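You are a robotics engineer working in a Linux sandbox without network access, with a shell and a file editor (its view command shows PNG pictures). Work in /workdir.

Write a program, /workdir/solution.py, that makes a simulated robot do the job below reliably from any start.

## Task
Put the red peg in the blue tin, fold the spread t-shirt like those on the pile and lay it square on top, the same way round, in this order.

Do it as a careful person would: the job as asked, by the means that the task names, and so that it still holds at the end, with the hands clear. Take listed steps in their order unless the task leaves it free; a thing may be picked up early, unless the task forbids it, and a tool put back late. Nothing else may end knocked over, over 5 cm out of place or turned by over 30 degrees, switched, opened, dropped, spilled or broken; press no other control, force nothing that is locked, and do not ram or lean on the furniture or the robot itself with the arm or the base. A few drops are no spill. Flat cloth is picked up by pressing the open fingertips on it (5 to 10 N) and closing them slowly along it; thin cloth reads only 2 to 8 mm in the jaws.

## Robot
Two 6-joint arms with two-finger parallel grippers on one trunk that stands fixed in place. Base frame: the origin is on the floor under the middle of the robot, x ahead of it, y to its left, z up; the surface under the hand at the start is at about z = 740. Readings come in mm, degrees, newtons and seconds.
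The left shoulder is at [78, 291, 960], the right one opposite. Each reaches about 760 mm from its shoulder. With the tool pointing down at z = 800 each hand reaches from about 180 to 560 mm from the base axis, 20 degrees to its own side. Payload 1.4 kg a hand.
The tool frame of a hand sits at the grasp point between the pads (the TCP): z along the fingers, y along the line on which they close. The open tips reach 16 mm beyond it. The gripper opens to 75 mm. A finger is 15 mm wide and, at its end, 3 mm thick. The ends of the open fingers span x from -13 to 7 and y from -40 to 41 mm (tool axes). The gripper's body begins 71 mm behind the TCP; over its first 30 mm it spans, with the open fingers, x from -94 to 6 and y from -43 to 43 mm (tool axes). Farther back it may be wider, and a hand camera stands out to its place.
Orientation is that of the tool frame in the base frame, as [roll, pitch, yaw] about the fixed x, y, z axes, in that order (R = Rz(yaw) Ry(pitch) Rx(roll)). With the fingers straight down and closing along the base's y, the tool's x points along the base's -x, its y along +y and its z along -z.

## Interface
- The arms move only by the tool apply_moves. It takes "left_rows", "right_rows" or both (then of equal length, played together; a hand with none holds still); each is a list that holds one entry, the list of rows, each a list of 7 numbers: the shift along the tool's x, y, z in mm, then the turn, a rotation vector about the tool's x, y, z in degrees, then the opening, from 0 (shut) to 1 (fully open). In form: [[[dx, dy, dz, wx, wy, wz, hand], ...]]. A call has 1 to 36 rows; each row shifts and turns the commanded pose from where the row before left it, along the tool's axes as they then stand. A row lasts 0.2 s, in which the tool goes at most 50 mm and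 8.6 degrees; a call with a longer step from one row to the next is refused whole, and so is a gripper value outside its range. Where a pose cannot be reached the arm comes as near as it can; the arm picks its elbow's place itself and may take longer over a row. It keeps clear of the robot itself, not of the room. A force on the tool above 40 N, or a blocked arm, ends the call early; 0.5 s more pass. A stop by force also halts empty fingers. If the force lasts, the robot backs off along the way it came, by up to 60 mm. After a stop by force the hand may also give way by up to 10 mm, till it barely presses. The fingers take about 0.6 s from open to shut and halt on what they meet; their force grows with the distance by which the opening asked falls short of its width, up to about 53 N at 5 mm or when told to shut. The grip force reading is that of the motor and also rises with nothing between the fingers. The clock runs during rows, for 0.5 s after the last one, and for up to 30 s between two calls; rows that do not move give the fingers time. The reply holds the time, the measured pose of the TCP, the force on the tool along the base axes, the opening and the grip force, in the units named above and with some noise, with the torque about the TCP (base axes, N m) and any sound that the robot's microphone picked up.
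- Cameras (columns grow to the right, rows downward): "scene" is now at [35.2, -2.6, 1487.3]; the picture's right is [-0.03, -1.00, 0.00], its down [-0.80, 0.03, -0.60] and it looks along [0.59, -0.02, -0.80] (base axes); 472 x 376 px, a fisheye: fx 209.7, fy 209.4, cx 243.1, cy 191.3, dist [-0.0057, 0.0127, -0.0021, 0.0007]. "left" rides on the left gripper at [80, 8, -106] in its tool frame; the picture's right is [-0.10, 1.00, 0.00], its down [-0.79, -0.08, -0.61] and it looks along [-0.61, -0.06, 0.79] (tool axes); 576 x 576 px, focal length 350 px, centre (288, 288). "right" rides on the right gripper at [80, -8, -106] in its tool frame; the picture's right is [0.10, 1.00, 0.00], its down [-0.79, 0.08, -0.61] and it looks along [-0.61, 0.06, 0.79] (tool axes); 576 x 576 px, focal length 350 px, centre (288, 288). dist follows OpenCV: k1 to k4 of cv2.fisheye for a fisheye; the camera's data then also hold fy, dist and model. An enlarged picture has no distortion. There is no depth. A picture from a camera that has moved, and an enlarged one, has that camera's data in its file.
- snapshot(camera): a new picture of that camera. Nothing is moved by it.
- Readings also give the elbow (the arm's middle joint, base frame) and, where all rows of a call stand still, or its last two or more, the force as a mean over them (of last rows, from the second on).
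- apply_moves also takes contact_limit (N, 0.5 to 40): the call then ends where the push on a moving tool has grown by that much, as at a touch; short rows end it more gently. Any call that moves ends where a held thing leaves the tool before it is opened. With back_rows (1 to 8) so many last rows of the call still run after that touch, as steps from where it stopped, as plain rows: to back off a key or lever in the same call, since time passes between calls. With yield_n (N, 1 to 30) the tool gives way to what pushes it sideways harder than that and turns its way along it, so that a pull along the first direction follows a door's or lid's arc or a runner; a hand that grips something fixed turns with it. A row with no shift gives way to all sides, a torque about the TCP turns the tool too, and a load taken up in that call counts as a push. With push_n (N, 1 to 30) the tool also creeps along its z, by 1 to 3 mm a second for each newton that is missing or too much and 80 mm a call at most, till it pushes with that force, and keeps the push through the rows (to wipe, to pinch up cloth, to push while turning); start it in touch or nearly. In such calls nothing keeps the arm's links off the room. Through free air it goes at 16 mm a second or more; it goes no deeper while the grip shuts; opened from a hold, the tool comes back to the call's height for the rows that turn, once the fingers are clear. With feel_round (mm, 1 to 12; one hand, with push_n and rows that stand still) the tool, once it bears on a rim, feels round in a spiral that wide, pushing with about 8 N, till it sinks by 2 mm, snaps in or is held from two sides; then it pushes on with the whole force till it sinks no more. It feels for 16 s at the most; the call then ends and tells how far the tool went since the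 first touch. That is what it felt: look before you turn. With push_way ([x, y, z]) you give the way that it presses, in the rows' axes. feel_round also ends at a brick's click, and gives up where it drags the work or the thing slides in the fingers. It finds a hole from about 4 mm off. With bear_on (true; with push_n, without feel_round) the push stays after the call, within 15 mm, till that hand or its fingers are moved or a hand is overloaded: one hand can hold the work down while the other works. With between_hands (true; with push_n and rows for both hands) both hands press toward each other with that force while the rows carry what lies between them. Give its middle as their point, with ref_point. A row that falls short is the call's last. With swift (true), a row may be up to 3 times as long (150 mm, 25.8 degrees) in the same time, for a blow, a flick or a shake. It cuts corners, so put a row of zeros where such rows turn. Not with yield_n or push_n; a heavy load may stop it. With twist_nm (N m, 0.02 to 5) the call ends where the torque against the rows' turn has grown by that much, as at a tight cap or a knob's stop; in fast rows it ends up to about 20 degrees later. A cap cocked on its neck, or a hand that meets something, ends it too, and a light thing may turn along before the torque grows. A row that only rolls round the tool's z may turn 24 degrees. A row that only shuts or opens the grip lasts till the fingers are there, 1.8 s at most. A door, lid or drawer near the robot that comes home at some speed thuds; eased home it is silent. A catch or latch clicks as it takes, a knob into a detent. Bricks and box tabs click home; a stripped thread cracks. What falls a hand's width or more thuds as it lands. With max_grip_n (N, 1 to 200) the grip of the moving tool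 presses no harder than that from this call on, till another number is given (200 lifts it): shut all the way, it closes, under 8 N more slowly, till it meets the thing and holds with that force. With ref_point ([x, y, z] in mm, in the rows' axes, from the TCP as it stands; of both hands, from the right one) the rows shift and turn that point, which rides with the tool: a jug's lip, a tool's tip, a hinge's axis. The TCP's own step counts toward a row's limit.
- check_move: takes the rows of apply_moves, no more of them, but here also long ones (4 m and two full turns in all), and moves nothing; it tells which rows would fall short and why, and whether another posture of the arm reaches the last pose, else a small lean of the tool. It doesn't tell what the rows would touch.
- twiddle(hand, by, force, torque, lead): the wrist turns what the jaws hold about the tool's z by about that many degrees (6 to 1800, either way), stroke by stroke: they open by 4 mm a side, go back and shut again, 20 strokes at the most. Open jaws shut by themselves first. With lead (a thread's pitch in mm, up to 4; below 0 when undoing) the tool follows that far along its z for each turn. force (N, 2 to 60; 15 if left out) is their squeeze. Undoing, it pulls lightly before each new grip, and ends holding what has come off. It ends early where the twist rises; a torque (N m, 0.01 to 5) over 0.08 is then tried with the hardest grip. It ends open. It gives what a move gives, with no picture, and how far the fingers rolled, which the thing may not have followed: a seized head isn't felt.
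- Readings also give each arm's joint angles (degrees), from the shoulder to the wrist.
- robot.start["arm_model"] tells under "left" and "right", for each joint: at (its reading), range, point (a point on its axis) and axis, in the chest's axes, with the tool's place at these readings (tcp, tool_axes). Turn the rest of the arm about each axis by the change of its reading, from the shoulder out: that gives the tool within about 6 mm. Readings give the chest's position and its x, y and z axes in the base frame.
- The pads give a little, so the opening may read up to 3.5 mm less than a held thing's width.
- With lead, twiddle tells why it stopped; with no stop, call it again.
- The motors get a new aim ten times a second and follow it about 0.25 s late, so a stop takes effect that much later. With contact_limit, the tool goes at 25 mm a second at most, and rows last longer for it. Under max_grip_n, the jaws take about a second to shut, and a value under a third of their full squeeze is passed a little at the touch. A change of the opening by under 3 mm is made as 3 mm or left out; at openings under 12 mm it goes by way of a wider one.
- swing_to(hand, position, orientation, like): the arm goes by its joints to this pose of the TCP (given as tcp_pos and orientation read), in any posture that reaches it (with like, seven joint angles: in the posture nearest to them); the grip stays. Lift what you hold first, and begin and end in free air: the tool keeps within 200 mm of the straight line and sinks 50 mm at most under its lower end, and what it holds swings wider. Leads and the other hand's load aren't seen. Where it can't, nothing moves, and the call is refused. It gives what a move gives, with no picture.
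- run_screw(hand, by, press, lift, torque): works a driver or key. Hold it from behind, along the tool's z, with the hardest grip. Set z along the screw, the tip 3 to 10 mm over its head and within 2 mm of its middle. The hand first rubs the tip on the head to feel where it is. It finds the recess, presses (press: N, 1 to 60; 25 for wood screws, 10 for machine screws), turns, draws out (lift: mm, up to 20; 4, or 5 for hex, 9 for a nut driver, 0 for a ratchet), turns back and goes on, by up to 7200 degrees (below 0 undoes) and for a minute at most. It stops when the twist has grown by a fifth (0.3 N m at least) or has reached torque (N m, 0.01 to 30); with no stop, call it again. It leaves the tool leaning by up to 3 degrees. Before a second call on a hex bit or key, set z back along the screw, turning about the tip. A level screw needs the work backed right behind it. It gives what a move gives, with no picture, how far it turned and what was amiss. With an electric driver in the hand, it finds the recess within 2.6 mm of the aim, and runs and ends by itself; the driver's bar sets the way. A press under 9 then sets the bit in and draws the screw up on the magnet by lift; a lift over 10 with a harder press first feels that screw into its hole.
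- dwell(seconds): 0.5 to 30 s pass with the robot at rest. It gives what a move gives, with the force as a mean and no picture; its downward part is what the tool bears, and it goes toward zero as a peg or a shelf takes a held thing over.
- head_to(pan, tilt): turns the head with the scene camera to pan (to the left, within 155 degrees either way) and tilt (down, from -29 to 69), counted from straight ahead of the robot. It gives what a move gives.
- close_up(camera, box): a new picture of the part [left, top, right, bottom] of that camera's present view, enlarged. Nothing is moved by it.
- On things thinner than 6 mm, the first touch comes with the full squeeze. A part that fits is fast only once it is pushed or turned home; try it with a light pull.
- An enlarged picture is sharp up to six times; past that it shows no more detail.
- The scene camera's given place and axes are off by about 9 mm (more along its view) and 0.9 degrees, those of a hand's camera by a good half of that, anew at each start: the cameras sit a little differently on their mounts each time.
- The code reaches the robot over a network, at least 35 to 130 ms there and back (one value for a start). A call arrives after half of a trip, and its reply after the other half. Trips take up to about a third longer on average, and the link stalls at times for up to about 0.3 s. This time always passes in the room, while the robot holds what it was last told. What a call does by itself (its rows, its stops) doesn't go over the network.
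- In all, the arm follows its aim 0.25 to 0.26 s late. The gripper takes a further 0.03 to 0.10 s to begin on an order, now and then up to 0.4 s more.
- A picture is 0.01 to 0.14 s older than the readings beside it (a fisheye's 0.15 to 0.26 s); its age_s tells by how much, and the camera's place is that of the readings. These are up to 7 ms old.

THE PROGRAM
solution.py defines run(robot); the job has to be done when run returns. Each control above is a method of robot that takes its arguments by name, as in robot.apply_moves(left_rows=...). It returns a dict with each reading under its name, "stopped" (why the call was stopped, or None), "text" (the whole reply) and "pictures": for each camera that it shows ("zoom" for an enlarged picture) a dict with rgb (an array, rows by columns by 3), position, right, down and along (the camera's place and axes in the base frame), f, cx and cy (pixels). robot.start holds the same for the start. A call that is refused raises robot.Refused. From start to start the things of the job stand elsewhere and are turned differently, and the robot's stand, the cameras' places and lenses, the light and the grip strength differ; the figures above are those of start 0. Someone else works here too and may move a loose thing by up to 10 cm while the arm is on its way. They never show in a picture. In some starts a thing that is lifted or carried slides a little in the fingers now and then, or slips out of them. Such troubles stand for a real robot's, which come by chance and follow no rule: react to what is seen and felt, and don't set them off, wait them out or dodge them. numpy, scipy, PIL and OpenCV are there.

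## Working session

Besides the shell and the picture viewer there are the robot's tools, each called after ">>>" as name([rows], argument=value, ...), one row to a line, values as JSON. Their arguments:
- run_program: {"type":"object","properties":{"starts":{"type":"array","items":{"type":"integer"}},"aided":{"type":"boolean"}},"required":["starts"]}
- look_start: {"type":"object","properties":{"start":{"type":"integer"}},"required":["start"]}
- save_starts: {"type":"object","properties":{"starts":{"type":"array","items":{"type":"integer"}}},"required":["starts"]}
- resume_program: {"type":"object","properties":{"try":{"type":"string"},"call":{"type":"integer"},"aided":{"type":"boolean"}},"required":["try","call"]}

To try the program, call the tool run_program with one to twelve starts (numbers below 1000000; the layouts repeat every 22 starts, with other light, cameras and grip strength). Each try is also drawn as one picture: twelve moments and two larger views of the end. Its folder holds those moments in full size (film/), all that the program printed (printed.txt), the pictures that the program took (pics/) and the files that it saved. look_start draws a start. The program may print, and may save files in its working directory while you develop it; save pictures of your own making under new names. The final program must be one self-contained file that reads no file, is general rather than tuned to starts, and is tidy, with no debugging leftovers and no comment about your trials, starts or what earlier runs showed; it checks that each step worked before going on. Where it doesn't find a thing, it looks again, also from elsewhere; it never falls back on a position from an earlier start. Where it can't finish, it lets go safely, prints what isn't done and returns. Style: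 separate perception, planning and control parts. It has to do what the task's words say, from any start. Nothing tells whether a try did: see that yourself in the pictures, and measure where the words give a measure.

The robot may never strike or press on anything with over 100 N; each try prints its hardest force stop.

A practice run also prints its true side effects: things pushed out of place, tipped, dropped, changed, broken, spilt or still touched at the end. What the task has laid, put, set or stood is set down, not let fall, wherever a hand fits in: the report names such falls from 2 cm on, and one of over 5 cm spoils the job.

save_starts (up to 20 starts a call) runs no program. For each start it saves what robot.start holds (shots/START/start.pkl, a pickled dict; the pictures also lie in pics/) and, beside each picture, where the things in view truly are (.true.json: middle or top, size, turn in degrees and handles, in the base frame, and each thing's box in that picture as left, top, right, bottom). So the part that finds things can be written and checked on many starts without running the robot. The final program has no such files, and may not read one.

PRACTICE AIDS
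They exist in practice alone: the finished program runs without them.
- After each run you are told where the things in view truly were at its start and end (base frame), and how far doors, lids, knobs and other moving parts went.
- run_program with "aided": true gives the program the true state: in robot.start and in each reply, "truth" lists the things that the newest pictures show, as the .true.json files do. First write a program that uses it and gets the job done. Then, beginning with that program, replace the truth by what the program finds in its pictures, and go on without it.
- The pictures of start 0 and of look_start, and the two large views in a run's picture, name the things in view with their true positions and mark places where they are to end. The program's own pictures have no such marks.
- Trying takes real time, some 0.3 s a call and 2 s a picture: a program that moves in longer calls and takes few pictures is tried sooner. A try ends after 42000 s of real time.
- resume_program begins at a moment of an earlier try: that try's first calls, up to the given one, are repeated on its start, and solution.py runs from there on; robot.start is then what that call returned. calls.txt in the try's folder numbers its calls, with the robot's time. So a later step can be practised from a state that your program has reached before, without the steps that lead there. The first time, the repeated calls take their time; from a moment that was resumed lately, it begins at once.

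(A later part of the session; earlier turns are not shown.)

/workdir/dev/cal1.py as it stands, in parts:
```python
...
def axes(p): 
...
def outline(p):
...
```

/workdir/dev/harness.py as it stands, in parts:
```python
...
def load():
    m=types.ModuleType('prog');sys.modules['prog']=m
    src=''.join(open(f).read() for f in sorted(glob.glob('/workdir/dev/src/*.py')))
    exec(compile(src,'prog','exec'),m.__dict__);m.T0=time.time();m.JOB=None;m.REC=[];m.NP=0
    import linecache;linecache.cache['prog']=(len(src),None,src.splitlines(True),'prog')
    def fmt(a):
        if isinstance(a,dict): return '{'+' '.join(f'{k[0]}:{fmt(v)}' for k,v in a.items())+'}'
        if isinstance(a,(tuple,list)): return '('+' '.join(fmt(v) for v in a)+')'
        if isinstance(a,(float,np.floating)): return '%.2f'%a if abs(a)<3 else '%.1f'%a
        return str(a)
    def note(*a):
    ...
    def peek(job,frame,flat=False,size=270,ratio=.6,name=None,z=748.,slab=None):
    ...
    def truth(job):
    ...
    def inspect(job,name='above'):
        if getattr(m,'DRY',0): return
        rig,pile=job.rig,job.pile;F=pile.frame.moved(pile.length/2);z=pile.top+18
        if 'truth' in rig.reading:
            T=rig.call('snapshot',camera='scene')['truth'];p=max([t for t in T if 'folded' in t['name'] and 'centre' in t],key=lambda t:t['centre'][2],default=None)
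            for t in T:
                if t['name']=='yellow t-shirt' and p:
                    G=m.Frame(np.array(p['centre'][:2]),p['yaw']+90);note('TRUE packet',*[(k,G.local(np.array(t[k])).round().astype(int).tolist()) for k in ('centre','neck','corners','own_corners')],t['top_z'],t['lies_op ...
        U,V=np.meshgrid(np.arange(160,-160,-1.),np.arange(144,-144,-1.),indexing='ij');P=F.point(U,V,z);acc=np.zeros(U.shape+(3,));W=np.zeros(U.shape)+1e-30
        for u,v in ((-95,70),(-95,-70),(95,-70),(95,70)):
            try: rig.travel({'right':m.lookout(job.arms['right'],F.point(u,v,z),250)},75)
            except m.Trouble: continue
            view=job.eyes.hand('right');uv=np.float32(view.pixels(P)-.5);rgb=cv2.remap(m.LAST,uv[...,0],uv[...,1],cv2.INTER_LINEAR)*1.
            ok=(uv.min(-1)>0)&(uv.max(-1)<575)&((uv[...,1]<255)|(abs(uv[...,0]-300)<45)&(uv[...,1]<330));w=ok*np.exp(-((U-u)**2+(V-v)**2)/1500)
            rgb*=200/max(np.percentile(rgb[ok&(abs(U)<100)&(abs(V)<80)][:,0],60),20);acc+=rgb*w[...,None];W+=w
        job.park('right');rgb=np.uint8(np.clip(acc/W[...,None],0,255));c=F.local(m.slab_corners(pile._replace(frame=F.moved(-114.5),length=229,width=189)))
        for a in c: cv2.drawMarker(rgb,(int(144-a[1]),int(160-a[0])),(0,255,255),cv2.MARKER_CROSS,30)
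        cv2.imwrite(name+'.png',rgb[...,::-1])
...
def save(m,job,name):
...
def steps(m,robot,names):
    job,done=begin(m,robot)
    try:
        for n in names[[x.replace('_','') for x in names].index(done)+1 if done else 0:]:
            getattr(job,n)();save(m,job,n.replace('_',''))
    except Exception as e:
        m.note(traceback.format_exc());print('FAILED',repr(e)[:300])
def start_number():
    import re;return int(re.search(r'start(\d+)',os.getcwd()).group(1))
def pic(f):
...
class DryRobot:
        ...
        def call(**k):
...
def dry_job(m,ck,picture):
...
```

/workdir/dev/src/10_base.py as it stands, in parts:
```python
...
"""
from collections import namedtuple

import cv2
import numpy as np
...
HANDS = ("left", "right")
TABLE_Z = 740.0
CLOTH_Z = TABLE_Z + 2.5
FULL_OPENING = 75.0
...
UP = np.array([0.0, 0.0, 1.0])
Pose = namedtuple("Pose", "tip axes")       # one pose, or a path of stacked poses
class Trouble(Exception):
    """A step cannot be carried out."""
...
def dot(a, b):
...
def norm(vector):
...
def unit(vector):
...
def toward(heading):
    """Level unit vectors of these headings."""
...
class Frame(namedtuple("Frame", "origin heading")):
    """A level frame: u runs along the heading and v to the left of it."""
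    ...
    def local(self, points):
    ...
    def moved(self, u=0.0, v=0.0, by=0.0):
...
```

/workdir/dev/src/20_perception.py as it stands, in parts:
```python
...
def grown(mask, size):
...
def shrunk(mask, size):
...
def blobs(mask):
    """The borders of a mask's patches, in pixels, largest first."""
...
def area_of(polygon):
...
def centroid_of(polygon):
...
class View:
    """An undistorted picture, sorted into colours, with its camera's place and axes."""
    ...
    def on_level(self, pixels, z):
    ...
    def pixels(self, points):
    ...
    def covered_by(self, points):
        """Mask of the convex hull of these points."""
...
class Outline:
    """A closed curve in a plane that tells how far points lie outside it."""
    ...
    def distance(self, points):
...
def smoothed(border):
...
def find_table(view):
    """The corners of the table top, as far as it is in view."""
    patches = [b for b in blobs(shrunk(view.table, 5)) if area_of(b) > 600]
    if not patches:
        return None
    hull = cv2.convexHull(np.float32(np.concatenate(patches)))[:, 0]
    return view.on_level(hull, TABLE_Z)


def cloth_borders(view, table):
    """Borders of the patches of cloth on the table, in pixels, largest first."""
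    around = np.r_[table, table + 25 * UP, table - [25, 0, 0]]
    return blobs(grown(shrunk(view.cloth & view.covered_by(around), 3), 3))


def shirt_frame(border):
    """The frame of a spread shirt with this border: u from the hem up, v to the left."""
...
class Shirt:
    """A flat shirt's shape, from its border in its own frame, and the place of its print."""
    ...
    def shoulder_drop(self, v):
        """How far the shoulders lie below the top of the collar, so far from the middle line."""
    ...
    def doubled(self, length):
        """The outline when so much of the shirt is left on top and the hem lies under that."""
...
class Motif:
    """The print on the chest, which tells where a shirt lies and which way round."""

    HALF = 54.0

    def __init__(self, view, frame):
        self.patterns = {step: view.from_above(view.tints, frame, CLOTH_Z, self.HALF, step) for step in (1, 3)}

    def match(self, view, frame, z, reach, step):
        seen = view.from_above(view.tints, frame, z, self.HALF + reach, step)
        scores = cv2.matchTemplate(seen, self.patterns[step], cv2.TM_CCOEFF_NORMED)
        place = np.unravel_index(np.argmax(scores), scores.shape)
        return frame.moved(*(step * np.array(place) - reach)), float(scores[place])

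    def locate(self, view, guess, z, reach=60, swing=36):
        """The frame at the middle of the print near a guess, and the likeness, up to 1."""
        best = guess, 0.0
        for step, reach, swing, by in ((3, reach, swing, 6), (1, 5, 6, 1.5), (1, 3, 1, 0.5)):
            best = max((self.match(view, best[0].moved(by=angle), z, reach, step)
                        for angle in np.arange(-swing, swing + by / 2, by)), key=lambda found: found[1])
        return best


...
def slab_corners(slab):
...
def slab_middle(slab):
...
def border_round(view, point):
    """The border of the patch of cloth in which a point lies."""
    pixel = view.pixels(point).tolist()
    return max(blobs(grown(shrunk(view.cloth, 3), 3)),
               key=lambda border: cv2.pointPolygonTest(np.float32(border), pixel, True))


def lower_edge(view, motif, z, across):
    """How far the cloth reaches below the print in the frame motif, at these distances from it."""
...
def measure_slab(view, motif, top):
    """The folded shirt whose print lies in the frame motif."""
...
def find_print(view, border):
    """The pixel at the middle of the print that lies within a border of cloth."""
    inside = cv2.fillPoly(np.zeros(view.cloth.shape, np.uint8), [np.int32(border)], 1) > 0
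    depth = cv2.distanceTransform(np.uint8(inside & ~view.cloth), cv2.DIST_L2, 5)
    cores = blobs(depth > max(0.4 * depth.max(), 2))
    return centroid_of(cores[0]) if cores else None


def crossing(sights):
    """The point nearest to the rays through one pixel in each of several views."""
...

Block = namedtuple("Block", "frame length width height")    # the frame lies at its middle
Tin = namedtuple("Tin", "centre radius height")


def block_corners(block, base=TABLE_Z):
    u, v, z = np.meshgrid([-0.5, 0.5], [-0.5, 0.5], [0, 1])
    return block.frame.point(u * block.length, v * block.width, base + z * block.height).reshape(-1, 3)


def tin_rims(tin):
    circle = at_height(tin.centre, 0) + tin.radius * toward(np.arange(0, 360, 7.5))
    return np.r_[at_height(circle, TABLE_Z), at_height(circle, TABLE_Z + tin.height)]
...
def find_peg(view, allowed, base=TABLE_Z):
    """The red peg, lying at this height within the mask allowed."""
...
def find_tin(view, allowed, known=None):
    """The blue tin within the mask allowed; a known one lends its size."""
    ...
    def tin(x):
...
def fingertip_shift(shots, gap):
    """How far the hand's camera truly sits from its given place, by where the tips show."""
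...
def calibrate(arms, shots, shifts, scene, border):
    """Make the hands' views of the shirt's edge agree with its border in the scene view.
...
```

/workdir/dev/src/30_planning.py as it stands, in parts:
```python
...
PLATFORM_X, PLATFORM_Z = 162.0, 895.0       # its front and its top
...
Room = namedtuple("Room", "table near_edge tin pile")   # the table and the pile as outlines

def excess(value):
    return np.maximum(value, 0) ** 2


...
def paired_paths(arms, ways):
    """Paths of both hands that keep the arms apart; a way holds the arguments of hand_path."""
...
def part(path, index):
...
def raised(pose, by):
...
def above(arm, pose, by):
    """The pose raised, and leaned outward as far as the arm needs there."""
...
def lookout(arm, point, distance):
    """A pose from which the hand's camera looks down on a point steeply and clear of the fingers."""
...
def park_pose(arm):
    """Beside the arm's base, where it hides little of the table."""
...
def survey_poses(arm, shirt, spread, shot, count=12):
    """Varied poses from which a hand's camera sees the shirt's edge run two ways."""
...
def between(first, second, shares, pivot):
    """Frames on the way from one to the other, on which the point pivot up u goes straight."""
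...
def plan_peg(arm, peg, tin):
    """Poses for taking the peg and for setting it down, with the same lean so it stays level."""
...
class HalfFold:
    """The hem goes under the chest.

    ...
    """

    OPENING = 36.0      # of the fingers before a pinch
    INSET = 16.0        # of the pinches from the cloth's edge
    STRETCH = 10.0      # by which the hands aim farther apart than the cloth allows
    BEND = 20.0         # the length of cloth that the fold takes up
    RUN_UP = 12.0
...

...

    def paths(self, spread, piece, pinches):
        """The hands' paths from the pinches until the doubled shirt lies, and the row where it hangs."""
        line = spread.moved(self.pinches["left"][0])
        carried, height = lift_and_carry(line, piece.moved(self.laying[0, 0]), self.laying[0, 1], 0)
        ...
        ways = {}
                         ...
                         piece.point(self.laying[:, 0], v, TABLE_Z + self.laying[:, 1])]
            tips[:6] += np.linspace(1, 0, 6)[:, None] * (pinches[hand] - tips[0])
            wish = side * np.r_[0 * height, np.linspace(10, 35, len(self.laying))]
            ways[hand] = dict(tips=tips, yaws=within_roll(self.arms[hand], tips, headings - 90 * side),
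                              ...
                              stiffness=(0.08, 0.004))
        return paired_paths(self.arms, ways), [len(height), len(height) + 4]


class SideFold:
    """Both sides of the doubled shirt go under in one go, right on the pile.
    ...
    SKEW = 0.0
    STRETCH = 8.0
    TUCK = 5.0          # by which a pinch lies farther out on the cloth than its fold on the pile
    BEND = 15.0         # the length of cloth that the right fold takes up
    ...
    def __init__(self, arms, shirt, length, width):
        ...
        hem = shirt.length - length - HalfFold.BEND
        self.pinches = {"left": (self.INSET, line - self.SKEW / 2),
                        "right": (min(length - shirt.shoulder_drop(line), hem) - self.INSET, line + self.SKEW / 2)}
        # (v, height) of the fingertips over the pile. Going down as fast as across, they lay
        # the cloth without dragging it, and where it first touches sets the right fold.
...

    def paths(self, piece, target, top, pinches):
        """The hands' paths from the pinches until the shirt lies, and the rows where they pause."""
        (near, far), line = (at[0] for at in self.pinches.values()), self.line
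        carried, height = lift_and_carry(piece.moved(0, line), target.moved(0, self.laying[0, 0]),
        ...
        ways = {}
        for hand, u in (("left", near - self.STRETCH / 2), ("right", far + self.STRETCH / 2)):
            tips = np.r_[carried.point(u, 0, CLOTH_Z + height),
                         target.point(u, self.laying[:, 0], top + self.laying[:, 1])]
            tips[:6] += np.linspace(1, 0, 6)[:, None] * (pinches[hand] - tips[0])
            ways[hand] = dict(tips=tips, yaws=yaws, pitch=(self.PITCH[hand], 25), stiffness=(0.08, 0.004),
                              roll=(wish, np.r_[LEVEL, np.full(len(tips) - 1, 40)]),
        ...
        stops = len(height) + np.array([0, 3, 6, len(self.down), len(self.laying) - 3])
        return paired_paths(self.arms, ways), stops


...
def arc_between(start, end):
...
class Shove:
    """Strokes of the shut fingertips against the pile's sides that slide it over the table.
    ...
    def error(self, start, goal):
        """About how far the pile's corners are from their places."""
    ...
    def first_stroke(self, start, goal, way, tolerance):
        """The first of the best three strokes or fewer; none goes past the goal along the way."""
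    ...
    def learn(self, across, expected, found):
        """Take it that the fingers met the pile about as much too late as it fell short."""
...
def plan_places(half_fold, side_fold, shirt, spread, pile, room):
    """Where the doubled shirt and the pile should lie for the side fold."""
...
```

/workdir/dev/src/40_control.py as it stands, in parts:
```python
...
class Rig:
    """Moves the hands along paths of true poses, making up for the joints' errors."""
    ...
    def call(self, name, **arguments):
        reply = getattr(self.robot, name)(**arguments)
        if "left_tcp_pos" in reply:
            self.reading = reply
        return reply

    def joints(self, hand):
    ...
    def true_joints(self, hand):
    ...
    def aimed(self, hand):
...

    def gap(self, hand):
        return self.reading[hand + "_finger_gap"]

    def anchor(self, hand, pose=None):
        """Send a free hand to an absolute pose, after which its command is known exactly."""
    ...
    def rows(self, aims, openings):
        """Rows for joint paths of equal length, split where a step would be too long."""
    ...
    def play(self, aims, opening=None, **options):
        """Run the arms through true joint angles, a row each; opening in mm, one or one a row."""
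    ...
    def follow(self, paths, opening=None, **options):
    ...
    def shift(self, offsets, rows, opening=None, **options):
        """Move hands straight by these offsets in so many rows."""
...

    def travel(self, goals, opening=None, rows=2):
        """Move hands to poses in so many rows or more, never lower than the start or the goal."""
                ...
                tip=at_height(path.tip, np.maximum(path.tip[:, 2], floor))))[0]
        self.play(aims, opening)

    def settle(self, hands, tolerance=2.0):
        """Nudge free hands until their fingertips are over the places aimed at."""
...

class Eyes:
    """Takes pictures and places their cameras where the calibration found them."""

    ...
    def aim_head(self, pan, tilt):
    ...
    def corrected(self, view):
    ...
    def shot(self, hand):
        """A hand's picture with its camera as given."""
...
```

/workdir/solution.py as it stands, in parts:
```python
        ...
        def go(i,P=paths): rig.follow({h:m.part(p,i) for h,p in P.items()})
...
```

View /workdir/view/m.png

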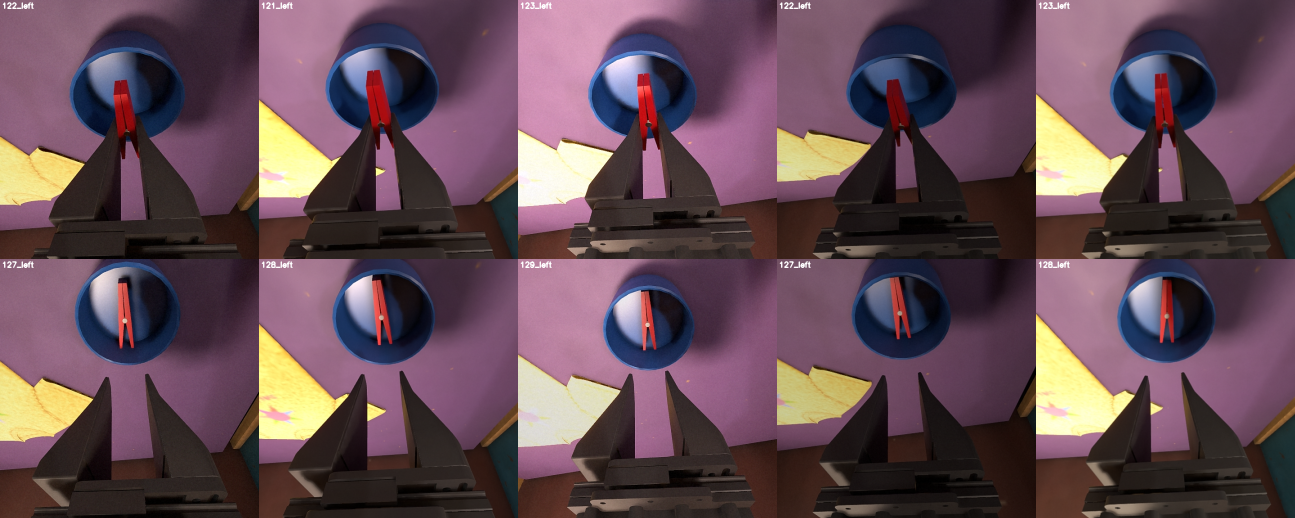

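```bash
cd /workdir; cp -r dev/src dev/old3; python3 - <<'E'
import re
def sub(f,a,b,n=1):
    p='/workdir/dev/src/'+f;s=open(p).read();assert s.count(a)>=1,(f,a);open(p,'w').write(s.replace(a,b) if n==0 else s.replace(a,b,n))
sub('10_base.py','from collections import namedtuple\n','from collections import namedtuple\nfrom contextlib import suppress\n')
sub('20_perception.py','''Block = namedtuple("Block", "frame length width height")    # the frame lies at its middle
Tin = namedtuple("Tin", "centre radius height")
''','''Tin = namedtuple("Tin", "centre radius height")


class Block(namedtuple("Block", "frame length width height")):
    """A box on the table. Its frame lies at its middle."""

    @property
    def centre(self):
        return self.frame.origin
''')
sub('40_control.py','''        reply = getattr(self.robot, name)(**arguments)
''','''        try:
            reply = getattr(self.robot, name)(**arguments)
        except self.robot.Refused as refusal:
            raise Trouble(f"the robot refused {name}: {refusal}") from refusal
''')
sub('40_control.py','''    def gap(self, hand):
''','''    def held_up(self, hand):
        """How far the fingertips stand above their aim."""
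        return self.pose(hand).tip[2] - self.aimed(hand).tip[2]

    def gap(self, hand):
''')
sub('40_control.py','''class Eyes:
''','''class Hands:
    """The moves by which the hands come to their work, hold cloth and leave it."""

    HOVER = 25.0            # the fingertips' height over a place before they go down on it
    PINCH_OPENING = 36.0
    PRESS_DEPTH = 11.0      # aiming so far under the cloth presses on it with 5 to 10 N
    CLOTH_GAP = 1.0         # the jaws read at least this with cloth between them

    def __init__(self, rig):
        self.rig, self.arms = rig, rig.arms

    def park(self, *hands):
        self.rig.travel({hand: park_pose(self.arms[hand]) for hand in hands or HANDS})

    def withdraw(self):
        """Lift the hands clear and park them afresh, wherever a move has left them."""
        rig = self.rig
        for hand in HANDS:
            with suppress(Trouble):
                if rig.aimed(hand).tip[2] < PLATFORM_Z:
                    rig.travel({hand: above(self.arms[hand], rig.aimed(hand), 85)}, rows=3)
        for hand in HANDS:
            with suppress(Trouble):
                self.park(hand)
            rig.anchor(hand, park_pose(self.arms[hand]))

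    def lower(self, hand, pose, height):
        """Come down on a pose from so high; tells how far something holds the hand up."""
        self.rig.travel({hand: raised(pose, height)})
        self.rig.settle([hand])
        self.rig.shift({hand: -height * UP}, 4)
        return self.rig.held_up(hand)

    def hover(self, paths):
        """Bring the open fingertips just over the starts of these paths, one hand after the other."""
        starts = {hand: part(path, 0) for hand, path in paths.items()}
        for hand in sorted(starts, reverse=True):
            self.rig.travel({hand: above(self.arms[hand], starts[hand], 65)}, self.PINCH_OPENING)
        self.rig.travel({hand: above(self.arms[hand], pose, self.HOVER) for hand, pose in starts.items()})
        self.rig.settle(list(paths))

    def pinch(self, paths, deeper):
        """Pinch the cloth at the starts of the paths, and lift it as far as their third rows."""
        depth = self.PRESS_DEPTH + deeper
        self.rig.travel({hand: raised(part(path, 0), -depth) for hand, path in paths.items()}, rows=3)
        note("pressed", {hand: (self.rig.pose(hand).tip - self.rig.aimed(hand).tip, self.rig.reading[hand + "_contact_force"][2]) for hand in paths})
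        moves = {hand: part(path, np.r_[np.zeros(7, int), 1, 2]) for hand, path in paths.items()}
        for move in moves.values():
            move.tip[:7, 2] -= depth + 0.3 * np.arange(1, 8)
        self.rig.follow(moves, np.r_[0.75, 0.5, 0.25, np.zeros(6)] * self.PINCH_OPENING)
        note("pinched", {hand: (self.rig.pose(hand).tip - self.rig.aimed(hand).tip, self.rig.gap(hand)) for hand in paths})

    def check_grip(self, least_gaps=None):
        for hand in HANDS:
            if self.rig.gap(hand) < (least_gaps or {}).get(hand, self.CLOTH_GAP):
                raise Trouble(f"the {hand} hand does not hold the cloth")

    def carry(self, paths, stops):
        """Follow the paths on from the pinch; at each stop make up for how far the hands stray."""
        trims = {hand: np.zeros((2, 3)) for hand in paths}
        for first, last in zip((3, *stops), (*stops, len(paths["left"].tip))):
            self.check_grip()
            moves = {hand: part(path, np.s_[first:last]) for hand, path in paths.items()}
            ramp = np.minimum(np.arange(1, last - first + 1) / 2, 1)[:, None]
            self.rig.follow({hand: move._replace(tip=move.tip + trims[hand][0] + ramp * trims[hand][1])
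                             for hand, move in moves.items()})
            line = unit(moves["right"].tip[-1] - moves["left"].tip[-1])
            for hand, move in moves.items():
                stray = move.tip[-1] - self.rig.pose(hand).tip
                trims[hand] = np.array([trims[hand].sum(0), 0.8 * (stray - line * dot(stray, line))])
            note("carried", {hand: (self.rig.pose(hand).tip - move.tip[-1], self.rig.gap(hand)) for hand, move in moves.items()})

    def take_back(self, paths):
        """Go back along the paths, which lays the cloth where it was picked up."""
        row = np.argmin(sum(norm(path.tip - self.rig.aimed(hand).tip) for hand, path in paths.items()))
        self.rig.follow({hand: part(path, np.r_[row:0:-1, 0]) for hand, path in paths.items()})

    def let_go(self, away):
        """Open the fingers a little and draw them out of the cloth."""
        moves = {}
        for hand in HANDS:
            pose = self.rig.aimed(hand)
            back = np.array([0, 0, 0, 0, 0.3, 0.65, 1])[:, None]
            tips = pose.tip + back * (away - 30 * pose.axes[:, 2]) + back ** 2 * 25 * UP
            moves[hand] = Pose(tips, np.stack([pose.axes] * len(tips)))
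            moves[hand].tip[:4, 2] += 0.3 * np.arange(1, 5)
        self.rig.follow(moves, 20)

    def fold(self, fold, deeper, least_gaps=None):
        """Play a planned fold from the hover on; if it goes wrong, lay the cloth back."""
        try:
            self.pinch(fold.paths, deeper)
            self.check_grip(least_gaps)
            self.carry(fold.paths, fold.stops)
        except Trouble:
            with suppress(Trouble):
                self.take_back(fold.paths)
            self.let_go(0 * UP)
            raise
        self.let_go(fold.away)
        self.park()

    def stroke(self, hand, path):
        """Come down beside the pile with shut fingers, push along the path and park."""
        rig, arm = self.rig, self.arms[hand]
        rig.travel({hand: above(arm, part(path, 0), 85)}, 0)
        rig.travel({hand: part(path, 0)}, rows=4)
        note("beside", rig.held_up(hand))
        if rig.held_up(hand) > 16:
            raise Trouble("the fingers met something beside the pile")
        rig.follow({hand: part(path, np.s_[1:])})
        rig.travel({hand: above(arm, part(path, -1), 85)}, rows=3)
        self.park(hand)


class Eyes:
''')
# planning
sub('30_planning.py','''

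def excess(value):''','''# Both hands' paths, the rows at which they pause, and their shift after letting go.
Fold = namedtuple("Fold", "paths stops away")


def excess(value):''')
sub('30_planning.py','''    OPENING = 36.0      # of the fingers before a pinch
''','')
sub('30_planning.py','''    def paths(self, spread, piece, pinches):
        """The hands' paths from the pinches until the doubled shirt lies, and the row where it hangs."""
''','''    def plan(self, spread, piece):
        """From the pinches on the shirt in the frame spread, until it lies doubled in the frame piece."""
''')
sub('30_planning.py','''(pinches[hand] - tips[0])
            wish = side''','''(spread.point(*self.pinches[hand]) - tips[0])
            wish = side''')
sub('30_planning.py','''        return paired_paths(self.arms, ways), [len(height), len(height) + 4]
''','''        return Fold(paired_paths(self.arms, ways), len(height) + np.array([0, 4]), -10 * toward(piece.heading))
''')
sub('30_planning.py','''    OPENING = 36.0
    INSET = 22.0
    SKEW = 0.0
''','''    INSET = {"left": 18.0, "right": 22.0}
    TILT = 8.0          # by which the hand at the thick end stays higher, and ends farther on
''')
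sub('30_planning.py','''        self.pinches = {"left": (self.INSET, line - self.SKEW / 2),
                        "right": (min(length - shirt.shoulder_drop(line), hem) - self.INSET, line + self.SKEW / 2)}
''','''        self.pinches = {"left": (self.INSET["left"], line),
                        "right": (min(length - shirt.shoulder_drop(line), hem) - self.INSET["right"], line)}
''')
sub('30_planning.py','''    def paths(self, piece, target, top, pinches):
        """The hands' paths from the pinches until the shirt lies, and the rows where they pause."""
''','''    def plan(self, piece, target, top):
        """From the pinches on the shirt in the frame piece, until it lies in the frame target."""
''')
sub('30_planning.py','''        for hand, u in (("left", near - self.STRETCH / 2), ("right", far + self.STRETCH / 2)):
            tips = np.r_[carried.point(u, 0, CLOTH_Z + height),
                         target.point(u, self.laying[:, 0], top + self.laying[:, 1])]
            tips[:6] += np.linspace(1, 0, 6)[:, None] * (pinches[hand] - tips[0])
''','''        swing = np.r_[np.zeros(len(self.down)), np.linspace(0, np.pi / 2, len(self.back))]
        tilt = self.TILT / 2 * np.c_[self.CARRY_OVER * np.sin(swing), np.cos(swing)]
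        for hand, u, side in (("left", near, 1), ("right", far, -1)):
            u, (v, over) = u - side * self.STRETCH / 2, (self.laying + side * tilt).T
            tips = np.r_[carried.point(u, 0, CLOTH_Z + height), target.point(u, v, top + over)]
            tips[:6] += np.linspace(1, 0, 6)[:, None] * (piece.point(*self.pinches[hand]) - tips[0])
''')
sub('30_planning.py','''    STRETCH = 8.0
''','''    CARRY_OVER = 0.5
    STRETCH = 8.0
''')
sub('30_planning.py','''        return paired_paths(self.arms, ways), stops
''','''        return Fold(paired_paths(self.arms, ways), stops, 0 * UP)
''')
E
cat > dev/src/50_job.py <<'E'


# ======================================================================
# The job
# ======================================================================

WORK_AREA = np.array([[x, y, TABLE_Z] for x in (180, 850) for y in (-800, 450)], float)
LEFT_AREA = np.array([[x, y, TABLE_Z] for x in (180, 850) for y in (-400, 500)], float)
HEAD_AIMS = ((-15, 58), (-25, 55), (-5, 55))        # pan and tilt
LOOKOUTS = np.array([[x, y, TABLE_Z] for x in (400, 600) for y in (350, 150)], float)
PEG_GAPS = (9.0, 24.0)                  # between which the jaws read with the peg in them
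EXTRA_LENGTH, EXTRA_WIDTH = 4.0, 6.0    # by which the pile is larger than its rounded edges show
SHRINK = 4.0                            # by which the thick end of the laid shirt draws back


def around(points, margin):
    """The corners of a level box that holds the points with a margin."""
    low, high = points.min(0) - margin, points.max(0) + margin
    return np.array([[x, y, points[0, 2]] for x in (low[0], high[0]) for y in (low[1], high[1])])


class Job:
    """The steps of the job. Each is told how many attempts at it have failed."""

    def __init__(self, robot):
        self.rig = Rig(robot)
        self.arms, self.hands, self.eyes = self.rig.arms, Hands(self.rig), Eyes(self.rig)
        self.table = self.tin = self.pile = None
        self.shirt = self.motif = self.spread = self.doubled = None
        self.work_place = None      # the frame to which the pile is slid for the fold
        self.home = None            # the frame in which it belongs, once it has been slid

    def persist(self, step, attempts):
        for failed in range(attempts):
            try:
                return step(failed)
            except Trouble as trouble:
                note("TROUBLE", step.__name__, trouble)
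                self.hands.withdraw()
                if failed == attempts - 1:
                    raise

    # ---- getting to know the scene ----

    def get_ready(self, failed):
        """Find the table and the shirts, and calibrate the arms and cameras on the spread one."""
        rig, eyes = self.rig, self.eyes
        eyes.aim_head(*HEAD_AIMS[failed])
        for hand in HANDS:
            rig.anchor(hand, park_pose(self.arms[hand]))
        wide = eyes.scene(WORK_AREA)
        table = find_table(wide)
        spread, piled = find_shirts(wide, table)
        scene = eyes.scene(wide.on_level(spread, CLOTH_Z))
        border = smoothed(border_round(scene, wide.on_level(centroid_of(spread), CLOTH_Z)))
        self.trace_shirt(scene, border)
        shots = {hand: self.survey(hand) for hand in HANDS}
        eyes.scene_error, eyes.mounts, misfit = calibrate(self.arms, shots, eyes.shifts, scene, border)
        note("calibrated", misfit, eyes.scene_error, eyes.shifts, [a.offset for a in self.arms.values()])
        for hand in HANDS:
            rig.aim[hand] = rig.true_joints(hand)
        if misfit > 2:
            raise Trouble("the cameras do not agree on where the shirt lies")
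        self.trace_shirt(eyes.corrected(scene), border)
        self.table = find_table(eyes.corrected(wide))
        self.pile = self.measure_pile(wide.on_level(piled, TABLE_Z + 30))
        note("shirt", self.spread, self.shirt.length, self.shirt.half_width, self.shirt.half_span, self.shirt.print_at, "pile", self.pile, slab_middle(self.pile))

    def survey(self, hand):
        """A hand's pictures of the shirt's edge from varied poses."""
        shots = [self.eyes.shot(hand)]
        for pose in survey_poses(self.arms[hand], self.shirt, self.spread, shots[0]):
            self.rig.travel({hand: pose}, FULL_OPENING)
            self.rig.call("dwell", seconds=0.5)
            shots.append(self.eyes.shot(hand))
        self.hands.park(hand)
        self.eyes.shifts[hand] = fingertip_shift(shots, self.rig.gap(hand))
        return shots

    def trace_shirt(self, view, border):
        points = view.on_level(border, CLOTH_Z)
        self.spread = shirt_frame(points)
        print_at = self.spread.local(view.on_level(find_print(view, border), CLOTH_Z))[0]
        self.shirt = Shirt(self.spread.local(points), print_at)
        self.motif = Motif(view, self.spread.moved(print_at))

    def find_motif(self, guess, z):
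        """A view of the print that should lie near the frame guess, and its frame there."""
        for reach, swing in ((60, 36), (132, 60)):
            view = self.eyes.scene(around(guess.point([0], [0], z), reach + 110))
            frame, likeness = self.motif.locate(view, guess, z, reach, swing)
            note("motif", guess.local(frame.origin), frame.heading - guess.heading, likeness)
            if likeness > Motif.LIKE:
                return view, frame
        raise Trouble("a shirt's print is not to be seen")

    def look_down_on(self, scene, motif, z):
        """The true place of a print that the scene view shows, from the right hand's view of it."""
        guess = motif.point(0, 0, z)
        self.rig.travel({"right": lookout(self.arms["right"], motif.point(45, 0, z), 300)})
        self.rig.call("dwell", seconds=0.5)
        view = self.eyes.hand("right")
        self.hands.park("right")
        seen, likeness = self.motif.locate(view, motif, z, 45, 6)
        middle = crossing([(scene, scene.pixels(guess)), (view, view.pixels(seen.point(0, 0, z)))])
        note("print", guess, middle, likeness, seen.heading - motif.heading)
        if likeness < Motif.LIKE:
            raise Trouble("the hand's camera does not find the print on the pile")
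        return middle

    def measure_pile(self, rough):
        """The pile's top shirt; its print gives its height, from two cameras, and its way round."""
        z = rough[0, 2]
        scene = self.eyes.scene(rough, 10)
        motif = self.motif.locate(scene, Frame(centroid_of(rough), 0.0), z, 90, 180)[0]
        top = self.look_down_on(scene, motif, z)[2]
        return measure_slab(scene, self.motif.locate(scene, motif, top, 30, 6)[0], top)

    def track_pile(self, guess):
        """Find the pile near the frame guess."""
        pile = self.pile
        motif = self.find_motif(guess.moved(pile.print_at), pile.top)[1]
        self.pile = pile._replace(frame=motif.moved(-pile.print_at))

    def room(self):
        table = Outline(self.table)
        near_edge = self.spread.origin[0] + table.distance(self.spread.origin)
        return Room(table, near_edge, self.tin, Outline(slab_corners(self.pile)))

    # ---- the peg ----

    def peg_in(self, view):
        chest = self.spread.point(self.shirt.print_at + np.array([-85, -85, 60, 60]), [-70, 70, 70, -70])
        prints = view.covered_by(chest) | view.covered_by(slab_corners(self.pile))
        return find_peg(view, view.covered_by(self.table) & ~prints)

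    def tin_in(self, view):
        return find_tin(view, view.covered_by(self.table), self.tin)

    def seek(self, find, name):
        """Look for a thing with the head, then with the left hand from one place after another."""
        self.hands.park("left")
        thing = find(self.eyes.scene(LEFT_AREA))
        for point in LOOKOUTS:
            if thing is None:
                self.rig.travel({"left": lookout(self.arms["left"], point, 330)})
                thing = find(self.eyes.hand("left")) or find(self.eyes.scene(LEFT_AREA))
        if thing is None:
            raise Trouble(f"the {name} is not to be seen")
        return thing

    def approach(self, thing, find, name, pose_at, heights, opening=None):
        """Come down over a thing by the hand's camera; start over where it has moved."""
        for _ in range(4):
            for height in heights:
                self.rig.travel({"left": above(self.arms["left"], pose_at(thing), height)}, opening)
                seen = find(self.eyes.hand("left"))
                note(name, thing, "->", seen)
                if seen is None or norm(seen.centre - thing.centre) > 20:
                    break
                thing = seen
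            else:
                return thing
            self.rig.travel({"left": above(self.arms["left"], pose_at(thing), heights[0])})
            thing = seen or self.seek(find, name)
        raise Trouble(f"the {name} does not stay in its place")

    def holds_peg(self):
        return self.rig.opening["left"] == 0 and PEG_GAPS[0] < self.rig.gap("left") < PEG_GAPS[1]

    def peg_is_in(self, peg):
        return peg is not None and norm(peg.centre - self.tin.centre) < 0.6 * self.tin.radius

    def take_peg(self, peg):
        """Pick the peg up; returns it as it lay."""
        def grasp(found):
            return plan_peg(self.arms["left"], found, self.tin)[0]

        peg = self.approach(peg, self.peg_in, "peg", grasp, (90, 35), 50)
        if self.hands.lower("left", grasp(peg), 28) > 9:
            raise Trouble("the fingers came down on the peg")
        note("at peg", self.rig.held_up("left"))
        self.rig.shift({"left": 0 * UP}, 1, 0, max_grip_n=20)
        self.rig.shift({"left": 15 * UP}, 1)
        if not self.holds_peg():
            self.rig.shift({"left": -15 * UP}, 2)
            self.release_peg()
            raise Trouble("the fingers missed the peg")
        return peg

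    def release_peg(self):
        self.rig.shift({"left": 0 * UP}, 1, min(self.rig.gap("left") + 14, FULL_OPENING), max_grip_n=200)
        self.rig.shift({"left": 50 * UP}, 2)
        self.rig.travel({"left": above(self.arms["left"], self.rig.aimed("left"), 40)})

    def put_peg(self, peg):
        """Set the peg down in the tin, or else back where it lay."""
        def over(tin):
            return plan_peg(self.arms["left"], peg, tin)[1]

        try:
            self.rig.shift({"left": 60 * UP}, 2)
            self.tin = self.approach(self.tin, self.tin_in, "tin", over, (75, 55))
            if not self.holds_peg():
                raise Trouble("the peg slipped out of the fingers")
            if self.hands.lower("left", over(self.tin), 50) > 16:
                raise Trouble("the peg met the tin's rim")
            note("at tin", self.rig.held_up("left"))
        except Trouble:
            self.hands.withdraw()
            if self.holds_peg():
                self.hands.lower("left", raised(plan_peg(self.arms["left"], peg, self.tin)[0], 3), 75)
                self.release_peg()
            raise
        self.release_peg()

    def peg_to_tin(self, failed):
        self.tin = self.seek(self.tin_in, "tin")
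        peg = self.seek(self.peg_in, "peg")
        if not self.peg_is_in(peg):
            self.put_peg(self.take_peg(peg))
            view = self.eyes.hand("left")
            self.tin, peg = self.tin_in(view) or self.tin, self.peg_in(view)
            note("in tin", self.tin, peg)
            if not self.peg_is_in(peg):
                raise Trouble("the peg is not in the tin")
        self.hands.park("left")

    # ---- the shirt ----

    def check_unmoved(self, motif, z):
        """Make sure, with the hands over the cloth, that its print still lies in the frame motif."""
        for look in (lambda: self.eyes.hand("left"), lambda: self.eyes.hand("right"),
                     lambda: self.eyes.scene(around(motif.point([0], [0], z), 120))):
            seen, likeness = self.motif.locate(look(), motif, z, 30, 6)
            note("unmoved", motif.local(seen.origin), likeness)
            if likeness > Motif.LIKE and norm(seen.origin - motif.origin) < 12:
                return
        raise Trouble("the shirt has moved")

    def fold_half(self, failed):
        """Fold the hem under the chest."""
        shirt, length = self.shirt, self.pile.length + EXTRA_LENGTH
        motif = self.find_motif(self.spread.moved(shirt.print_at), CLOTH_Z)[1]
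        self.spread = motif.moved(-shirt.print_at)
        view = self.eyes.scene(self.spread.point(*shirt.outline.points.T))
        ruffled = misshape(view, self.spread, shirt.outline)
        note("misshape", ruffled)
        if ruffled > 25:
            raise Trouble("the shirt does not lie spread out")
        self.track_pile(self.pile.frame)
        half_fold = HalfFold(self.arms, shirt, length)
        side_fold = SideFold(self.arms, shirt, length, self.pile.width + EXTRA_WIDTH)
        self.doubled, self.work_place = plan_places(
            half_fold, side_fold, shirt, self.spread, self.pile, self.room())
        fold = half_fold.plan(self.spread, self.doubled)
        self.hands.hover(fold.paths)
        self.check_unmoved(motif, CLOTH_Z)
        self.hands.fold(fold, 2.0 * failed)
        peek(self, self.doubled.moved(110), True, 170, 1.8, "piece")
        self.find_doubled()

    def find_doubled(self):
        """Measure the doubled shirt; returns its length and how far up it the print lies."""
        chest, z = self.shirt.length - self.shirt.print_at, CLOTH_Z + 3
        view, motif = self.find_motif(self.doubled.moved(self.pile.length - chest), z)
        print_at = lower_edge(view, motif, z, np.r_[65:100:5])
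        note("doubled", motif.moved(-print_at), print_at + chest, [lower_edge(view, motif, z, [v]) for v in (-90, 90)])
        if abs(print_at + chest - self.pile.length - EXTRA_LENGTH) > 25:
            raise Trouble("the shirt is not doubled to the length of the pile")
        self.doubled = motif.moved(-print_at)
        return print_at + chest, print_at

    def shove_pile(self, goal, way, tolerance):
        """Slide the pile into the frame goal, which lies to the left (way 1) or right (-1)."""
        self.track_pile(self.pile.frame)
        middle = self.pile.length / 2
        shove, goal = Shove(self.arms["right"], self.pile, self.room().near_edge), goal.moved(middle)
        for _ in range(8):
            start = self.pile.frame.moved(middle)
            if shove.error(start, goal) < tolerance:
                return
            stroke = shove.first_stroke(start, goal, way, tolerance)
            path, end = shove.path(start, *stroke)
            self.pile = self.pile._replace(frame=between(start, end, 0.5, 0).moved(-middle))
            self.hands.stroke("right", path)
            self.track_pile(end.moved(-middle))
            note("stroke", int(np.sign(stroke[2])), arc_between(start, end), "did", arc_between(start, self.pile.frame.moved(middle)), "at", stroke[0], shove.contact[np.sign(stroke[2])], "left", shove.error(self.pile.frame.moved(middle), goal))
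            shove.learn(stroke[2], end, self.pile.frame.moved(middle))
        if shove.error(self.pile.frame.moved(middle), goal) > tolerance + 12:
            raise Trouble("the pile does not slide to its place")

    def fetch_pile(self, failed):
        """Bring the pile within reach of both hands."""
        self.home = self.home or self.pile.frame
        note("truth", truth(self))
        self.shove_pile(self.work_place, 1, 22)
        peek(self, self.pile.frame.moved(self.pile.length / 2), True, 160, 0.9, "pile", self.pile.top, self.pile)

    def fold_sides(self, failed):
        """Fold both sides under while laying the shirt on the pile."""
        self.track_pile(self.pile.frame)
        length, print_at = self.find_doubled()
        side_fold = SideFold(self.arms, self.shirt, length, self.pile.width + EXTRA_WIDTH)
        target = self.pile.frame.moved((self.pile.length - length) / 2 - SHRINK)
        fold = side_fold.plan(self.doubled, target, self.pile.top)
        self.hands.hover(fold.paths)
        self.check_unmoved(self.doubled.moved(print_at), CLOTH_Z + 3)
        self.hands.fold(fold, 2.0 * failed)
        self.laid = target.moved(print_at)

    def check_laid(self, failed):
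        """From now on the pile is followed by the print of its new top shirt."""
        pile, z = self.pile, self.pile.top + 25
        scene, motif = self.find_motif(self.laid, z)
        middle = self.look_down_on(scene, motif, z)
        motif = Frame(middle[:2], motif.heading)
        note("packet print off", self.laid.local(middle), motif.heading - self.laid.heading, middle[2] - pile.top)
        peek(self, pile.frame.moved(pile.length / 2), True, 160, 0.9, "packet", middle[2] - 12, pile)
        inspect(self)
        frame = motif.moved(-pile.print_at)
        self.home = self.home.moved(*pile.frame.local(frame.origin), frame.heading - pile.frame.heading)
        self.pile = pile._replace(frame=frame, top=middle[2])

    def return_pile(self, failed):
        self.shove_pile(self.home, -1, 8)
        self.home = None
        peek(self, self.pile.frame.moved(self.pile.length / 2), True, 160, 0.9, "final", self.pile.top, self.pile)
E
python3 - <<'E'
def sub(f,a,b,n=1):
    p='/workdir/dev/src/'+f;s=open(p).read();assert s.count(a)>=1,(f,a);open(p,'w').write(s.replace(a,b) if n==0 else s.replace(a,b,n))
sub('20_perception.py','''    if not patches:
        return None
''','''    if not patches:
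        raise Trouble("the table is not to be seen")
''')
sub('20_perception.py','''def cloth_borders(view, table):
    """Borders of the patches of cloth on the table, in pixels, largest first."""
    around = np.r_[table, table + 25 * UP, table - [25, 0, 0]]
    return blobs(grown(shrunk(view.cloth & view.covered_by(around), 3), 3))
''','''def find_shirts(view, table):
    """The borders of the spread shirt and of the pile, in pixels."""
    around = np.r_[table, table + 25 * UP, table - [25, 0, 0]]
    borders = blobs(grown(shrunk(view.cloth & view.covered_by(around), 3), 3))
    borders = [border for border in borders if area_of(view.on_level(border, CLOTH_Z)) > 150 ** 2]
    if len(borders) < 2:
        raise Trouble("the spread shirt and the pile are not both to be seen")
    return sorted(borders, key=lambda border: -area_of(view.on_level(border, CLOTH_Z)))[:2]
''')
sub('20_perception.py','''    HALF = 54.0
''','''    HALF = 54.0
    LIKE = 0.6      # the least likeness at which a print counts as found
''')
sub('20_perception.py','''    pixel = view.pixels(point).tolist()
    return max(blobs(grown(shrunk(view.cloth, 3), 3)),
               key=lambda border: cv2.pointPolygonTest(np.float32(border), pixel, True))
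''','''    pixel, borders = view.pixels(point).tolist(), blobs(grown(shrunk(view.cloth, 3), 3))
    if not borders:
        raise Trouble("no cloth is to be seen")
    return max(borders, key=lambda border: cv2.pointPolygonTest(np.float32(border), pixel, True))


def misshape(view, frame, outline):
    """How far most of a shirt's edge keeps to the outline that it should have in this frame."""
    border = border_round(view, frame.point(*centroid_of(outline.points)))
    return np.percentile(abs(outline.distance(frame.local(view.on_level(border, CLOTH_Z)))), 85)
''')
sub('20_perception.py','''    return centroid_of(cores[0]) if cores else None
''','''    if not cores:
        raise Trouble("the spread shirt's print is not to be seen")
    return centroid_of(cores[0])
''')
p='/workdir/dev/harness.py';s=open(p).read()
s=s.replace("getattr(job,n)();save(","job.persist(getattr(job,n),3);save(").replace("job.park('right')","job.hands.park('right')")
s=s.replace("def start_number():","ALL=['get_ready','peg_to_tin','fold_half','fetch_pile','fold_sides','check_laid','return_pile']\ndef start_number():")
open(p,'w').write(s)
E
cat > dev/t2.py <<'E'
import sys;sys.path.insert(0,'/workdir/dev')
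from harness import *
m=load();d='/workdir/runs/018_start238/';j=dry_job(m,d+'ck_getready*',d+'pics/006_zoom')
j.hands=m.Hands(j.rig);j.home=None
v=j.eyes.corrected(m.View(pic(d+'pics/005_zoom')));a,b=m.find_shirts(v,j.table);print(len(a),len(b))
v=j.eyes.corrected(m.View(pic(d+'pics/006_zoom')));print('misshape',m.misshape(v,j.spread,j.shirt.outline))
v=j.eyes.corrected(m.View(pic(d+'pics/107_zoom')));peg=j.peg_in(v);tin=j.tin_in(v);print(peg,tin)
st={'in':0};m.Job.peg_in=lambda s,v:peg._replace(frame=m.Frame(tin.centre,0)) if st['in'] else peg;m.Job.tin_in=lambda s,v:tin
m.Rig.gap=lambda s,h:15. if s.opening[h]==0 else s.opening[h]
rp=m.Job.release_peg
def rel(s): rp(s);st['in']=1
m.Job.release_peg=rel
m.Job.find_motif=lambda s,g,z,*a:(v,g);m.lower_edge=lambda *a:62;m.Job.look_down_on=lambda s,sc,mo,z:mo.point(0,0,z);m.Job.check_unmoved=lambda *a:None;m.misshape=lambda *a:0
m.note=lambda *a:None;m.DRY=1
for n in ALL[1:]: getattr(j,n)(0);print(n,j.rig.robot.n,j.rig.robot.rows)
j.hands.withdraw()
for p in m.LOOKOUTS: j.rig.travel({'left':m.lookout(j.arms['left'],p,330)});print(j.rig.aimed('left').tip)
E
python3 dev/t2.py
```

```text
327 142
misshape 0.4141654561992438
Block(frame=Frame(origin=array([367.2, 125.4]), heading=13.874126692139264), length=63.72656553828672, width=15.994230572224797, height=15.899405516718565) Tin(centre=array([388.5, 252.9]), radius=50.072371284818985, height=30.724581851149672)
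peg_to_tin 24 51
fold_half 35 183
fetch_pile 50 326
fold_sides 64 477
check_laid 64 477
return_pile 79 637
[399.2 349.9 934.9]
[383.7 157.2 934.1]
[532.8 343.8 922.9]
[519.9 172.3 916.3]
```

```bash
cd /workdir; python3 - <<'E'
def sub(f,a,b,n=1):
    p='/workdir/dev/src/'+f;s=open(p).read();assert s.count(a)>=1,(f,a);open(p,'w').write(s.replace(a,b) if n==0 else s.replace(a,b,n))
sub('40_control.py','def travel(self, goals, opening=None, rows=2):','def travel(self, goals, opening=None, rows=2, **options):')
sub('40_control.py','''        self.play(aims, opening)

    def settle''','''        self.play(aims, opening, **options)

    def settle''')
sub('40_control.py','''            self.rig.travel({hand: above(self.arms[hand], starts[hand], 65)}, self.PINCH_OPENING)
''','''            self.rig.travel({hand: above(self.arms[hand], starts[hand], 65)},
                            self.PINCH_OPENING, max_grip_n=200)
''')
sub('50_job.py','def persist(self, step, attempts):','def persist(self, step, attempts=3):')
open('/workdir/dev/src/50_job.py','a').write('''

def run(robot):
    job = Job(robot)
    undone = ["putting the peg in the tin", "folding the shirt and laying it on the pile"]
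    try:
        job.persist(job.get_ready, len(HEAD_AIMS))
        job.persist(job.peg_to_tin, 5)
        undone.pop(0)
        for step in (job.fold_half, job.fetch_pile, job.fold_sides, job.check_laid):
            job.persist(step)
    except Trouble as trouble:
        print(f"Not done: {'; '.join(undone)} ({trouble}).")
    if job.home is not None:
        try:
            job.persist(job.return_pile)
        except Trouble as trouble:
            print(f"Not done: sliding the pile back to its place ({trouble}).")
''')
p='/workdir/dev/harness.py';s=open(p).read()
s=s.replace("for u,v in ((-95,70),(-95,-70),(95,-70),(95,70)):","for u,v in ((-70,0),(30,-60),(130,0),(30,60)):")
open(p,'w').write(s)
E
python3 dev/t2.py | head -9 | tail -3; cat > solution.py <<'E'
import sys; sys.path.insert(0,'/workdir/dev')
from harness import *
def run(robot):
    m=load();steps(m,robot,ALL)
E
```

```text
fold_sides 64 477
check_laid 64 477
return_pile 79 637
```

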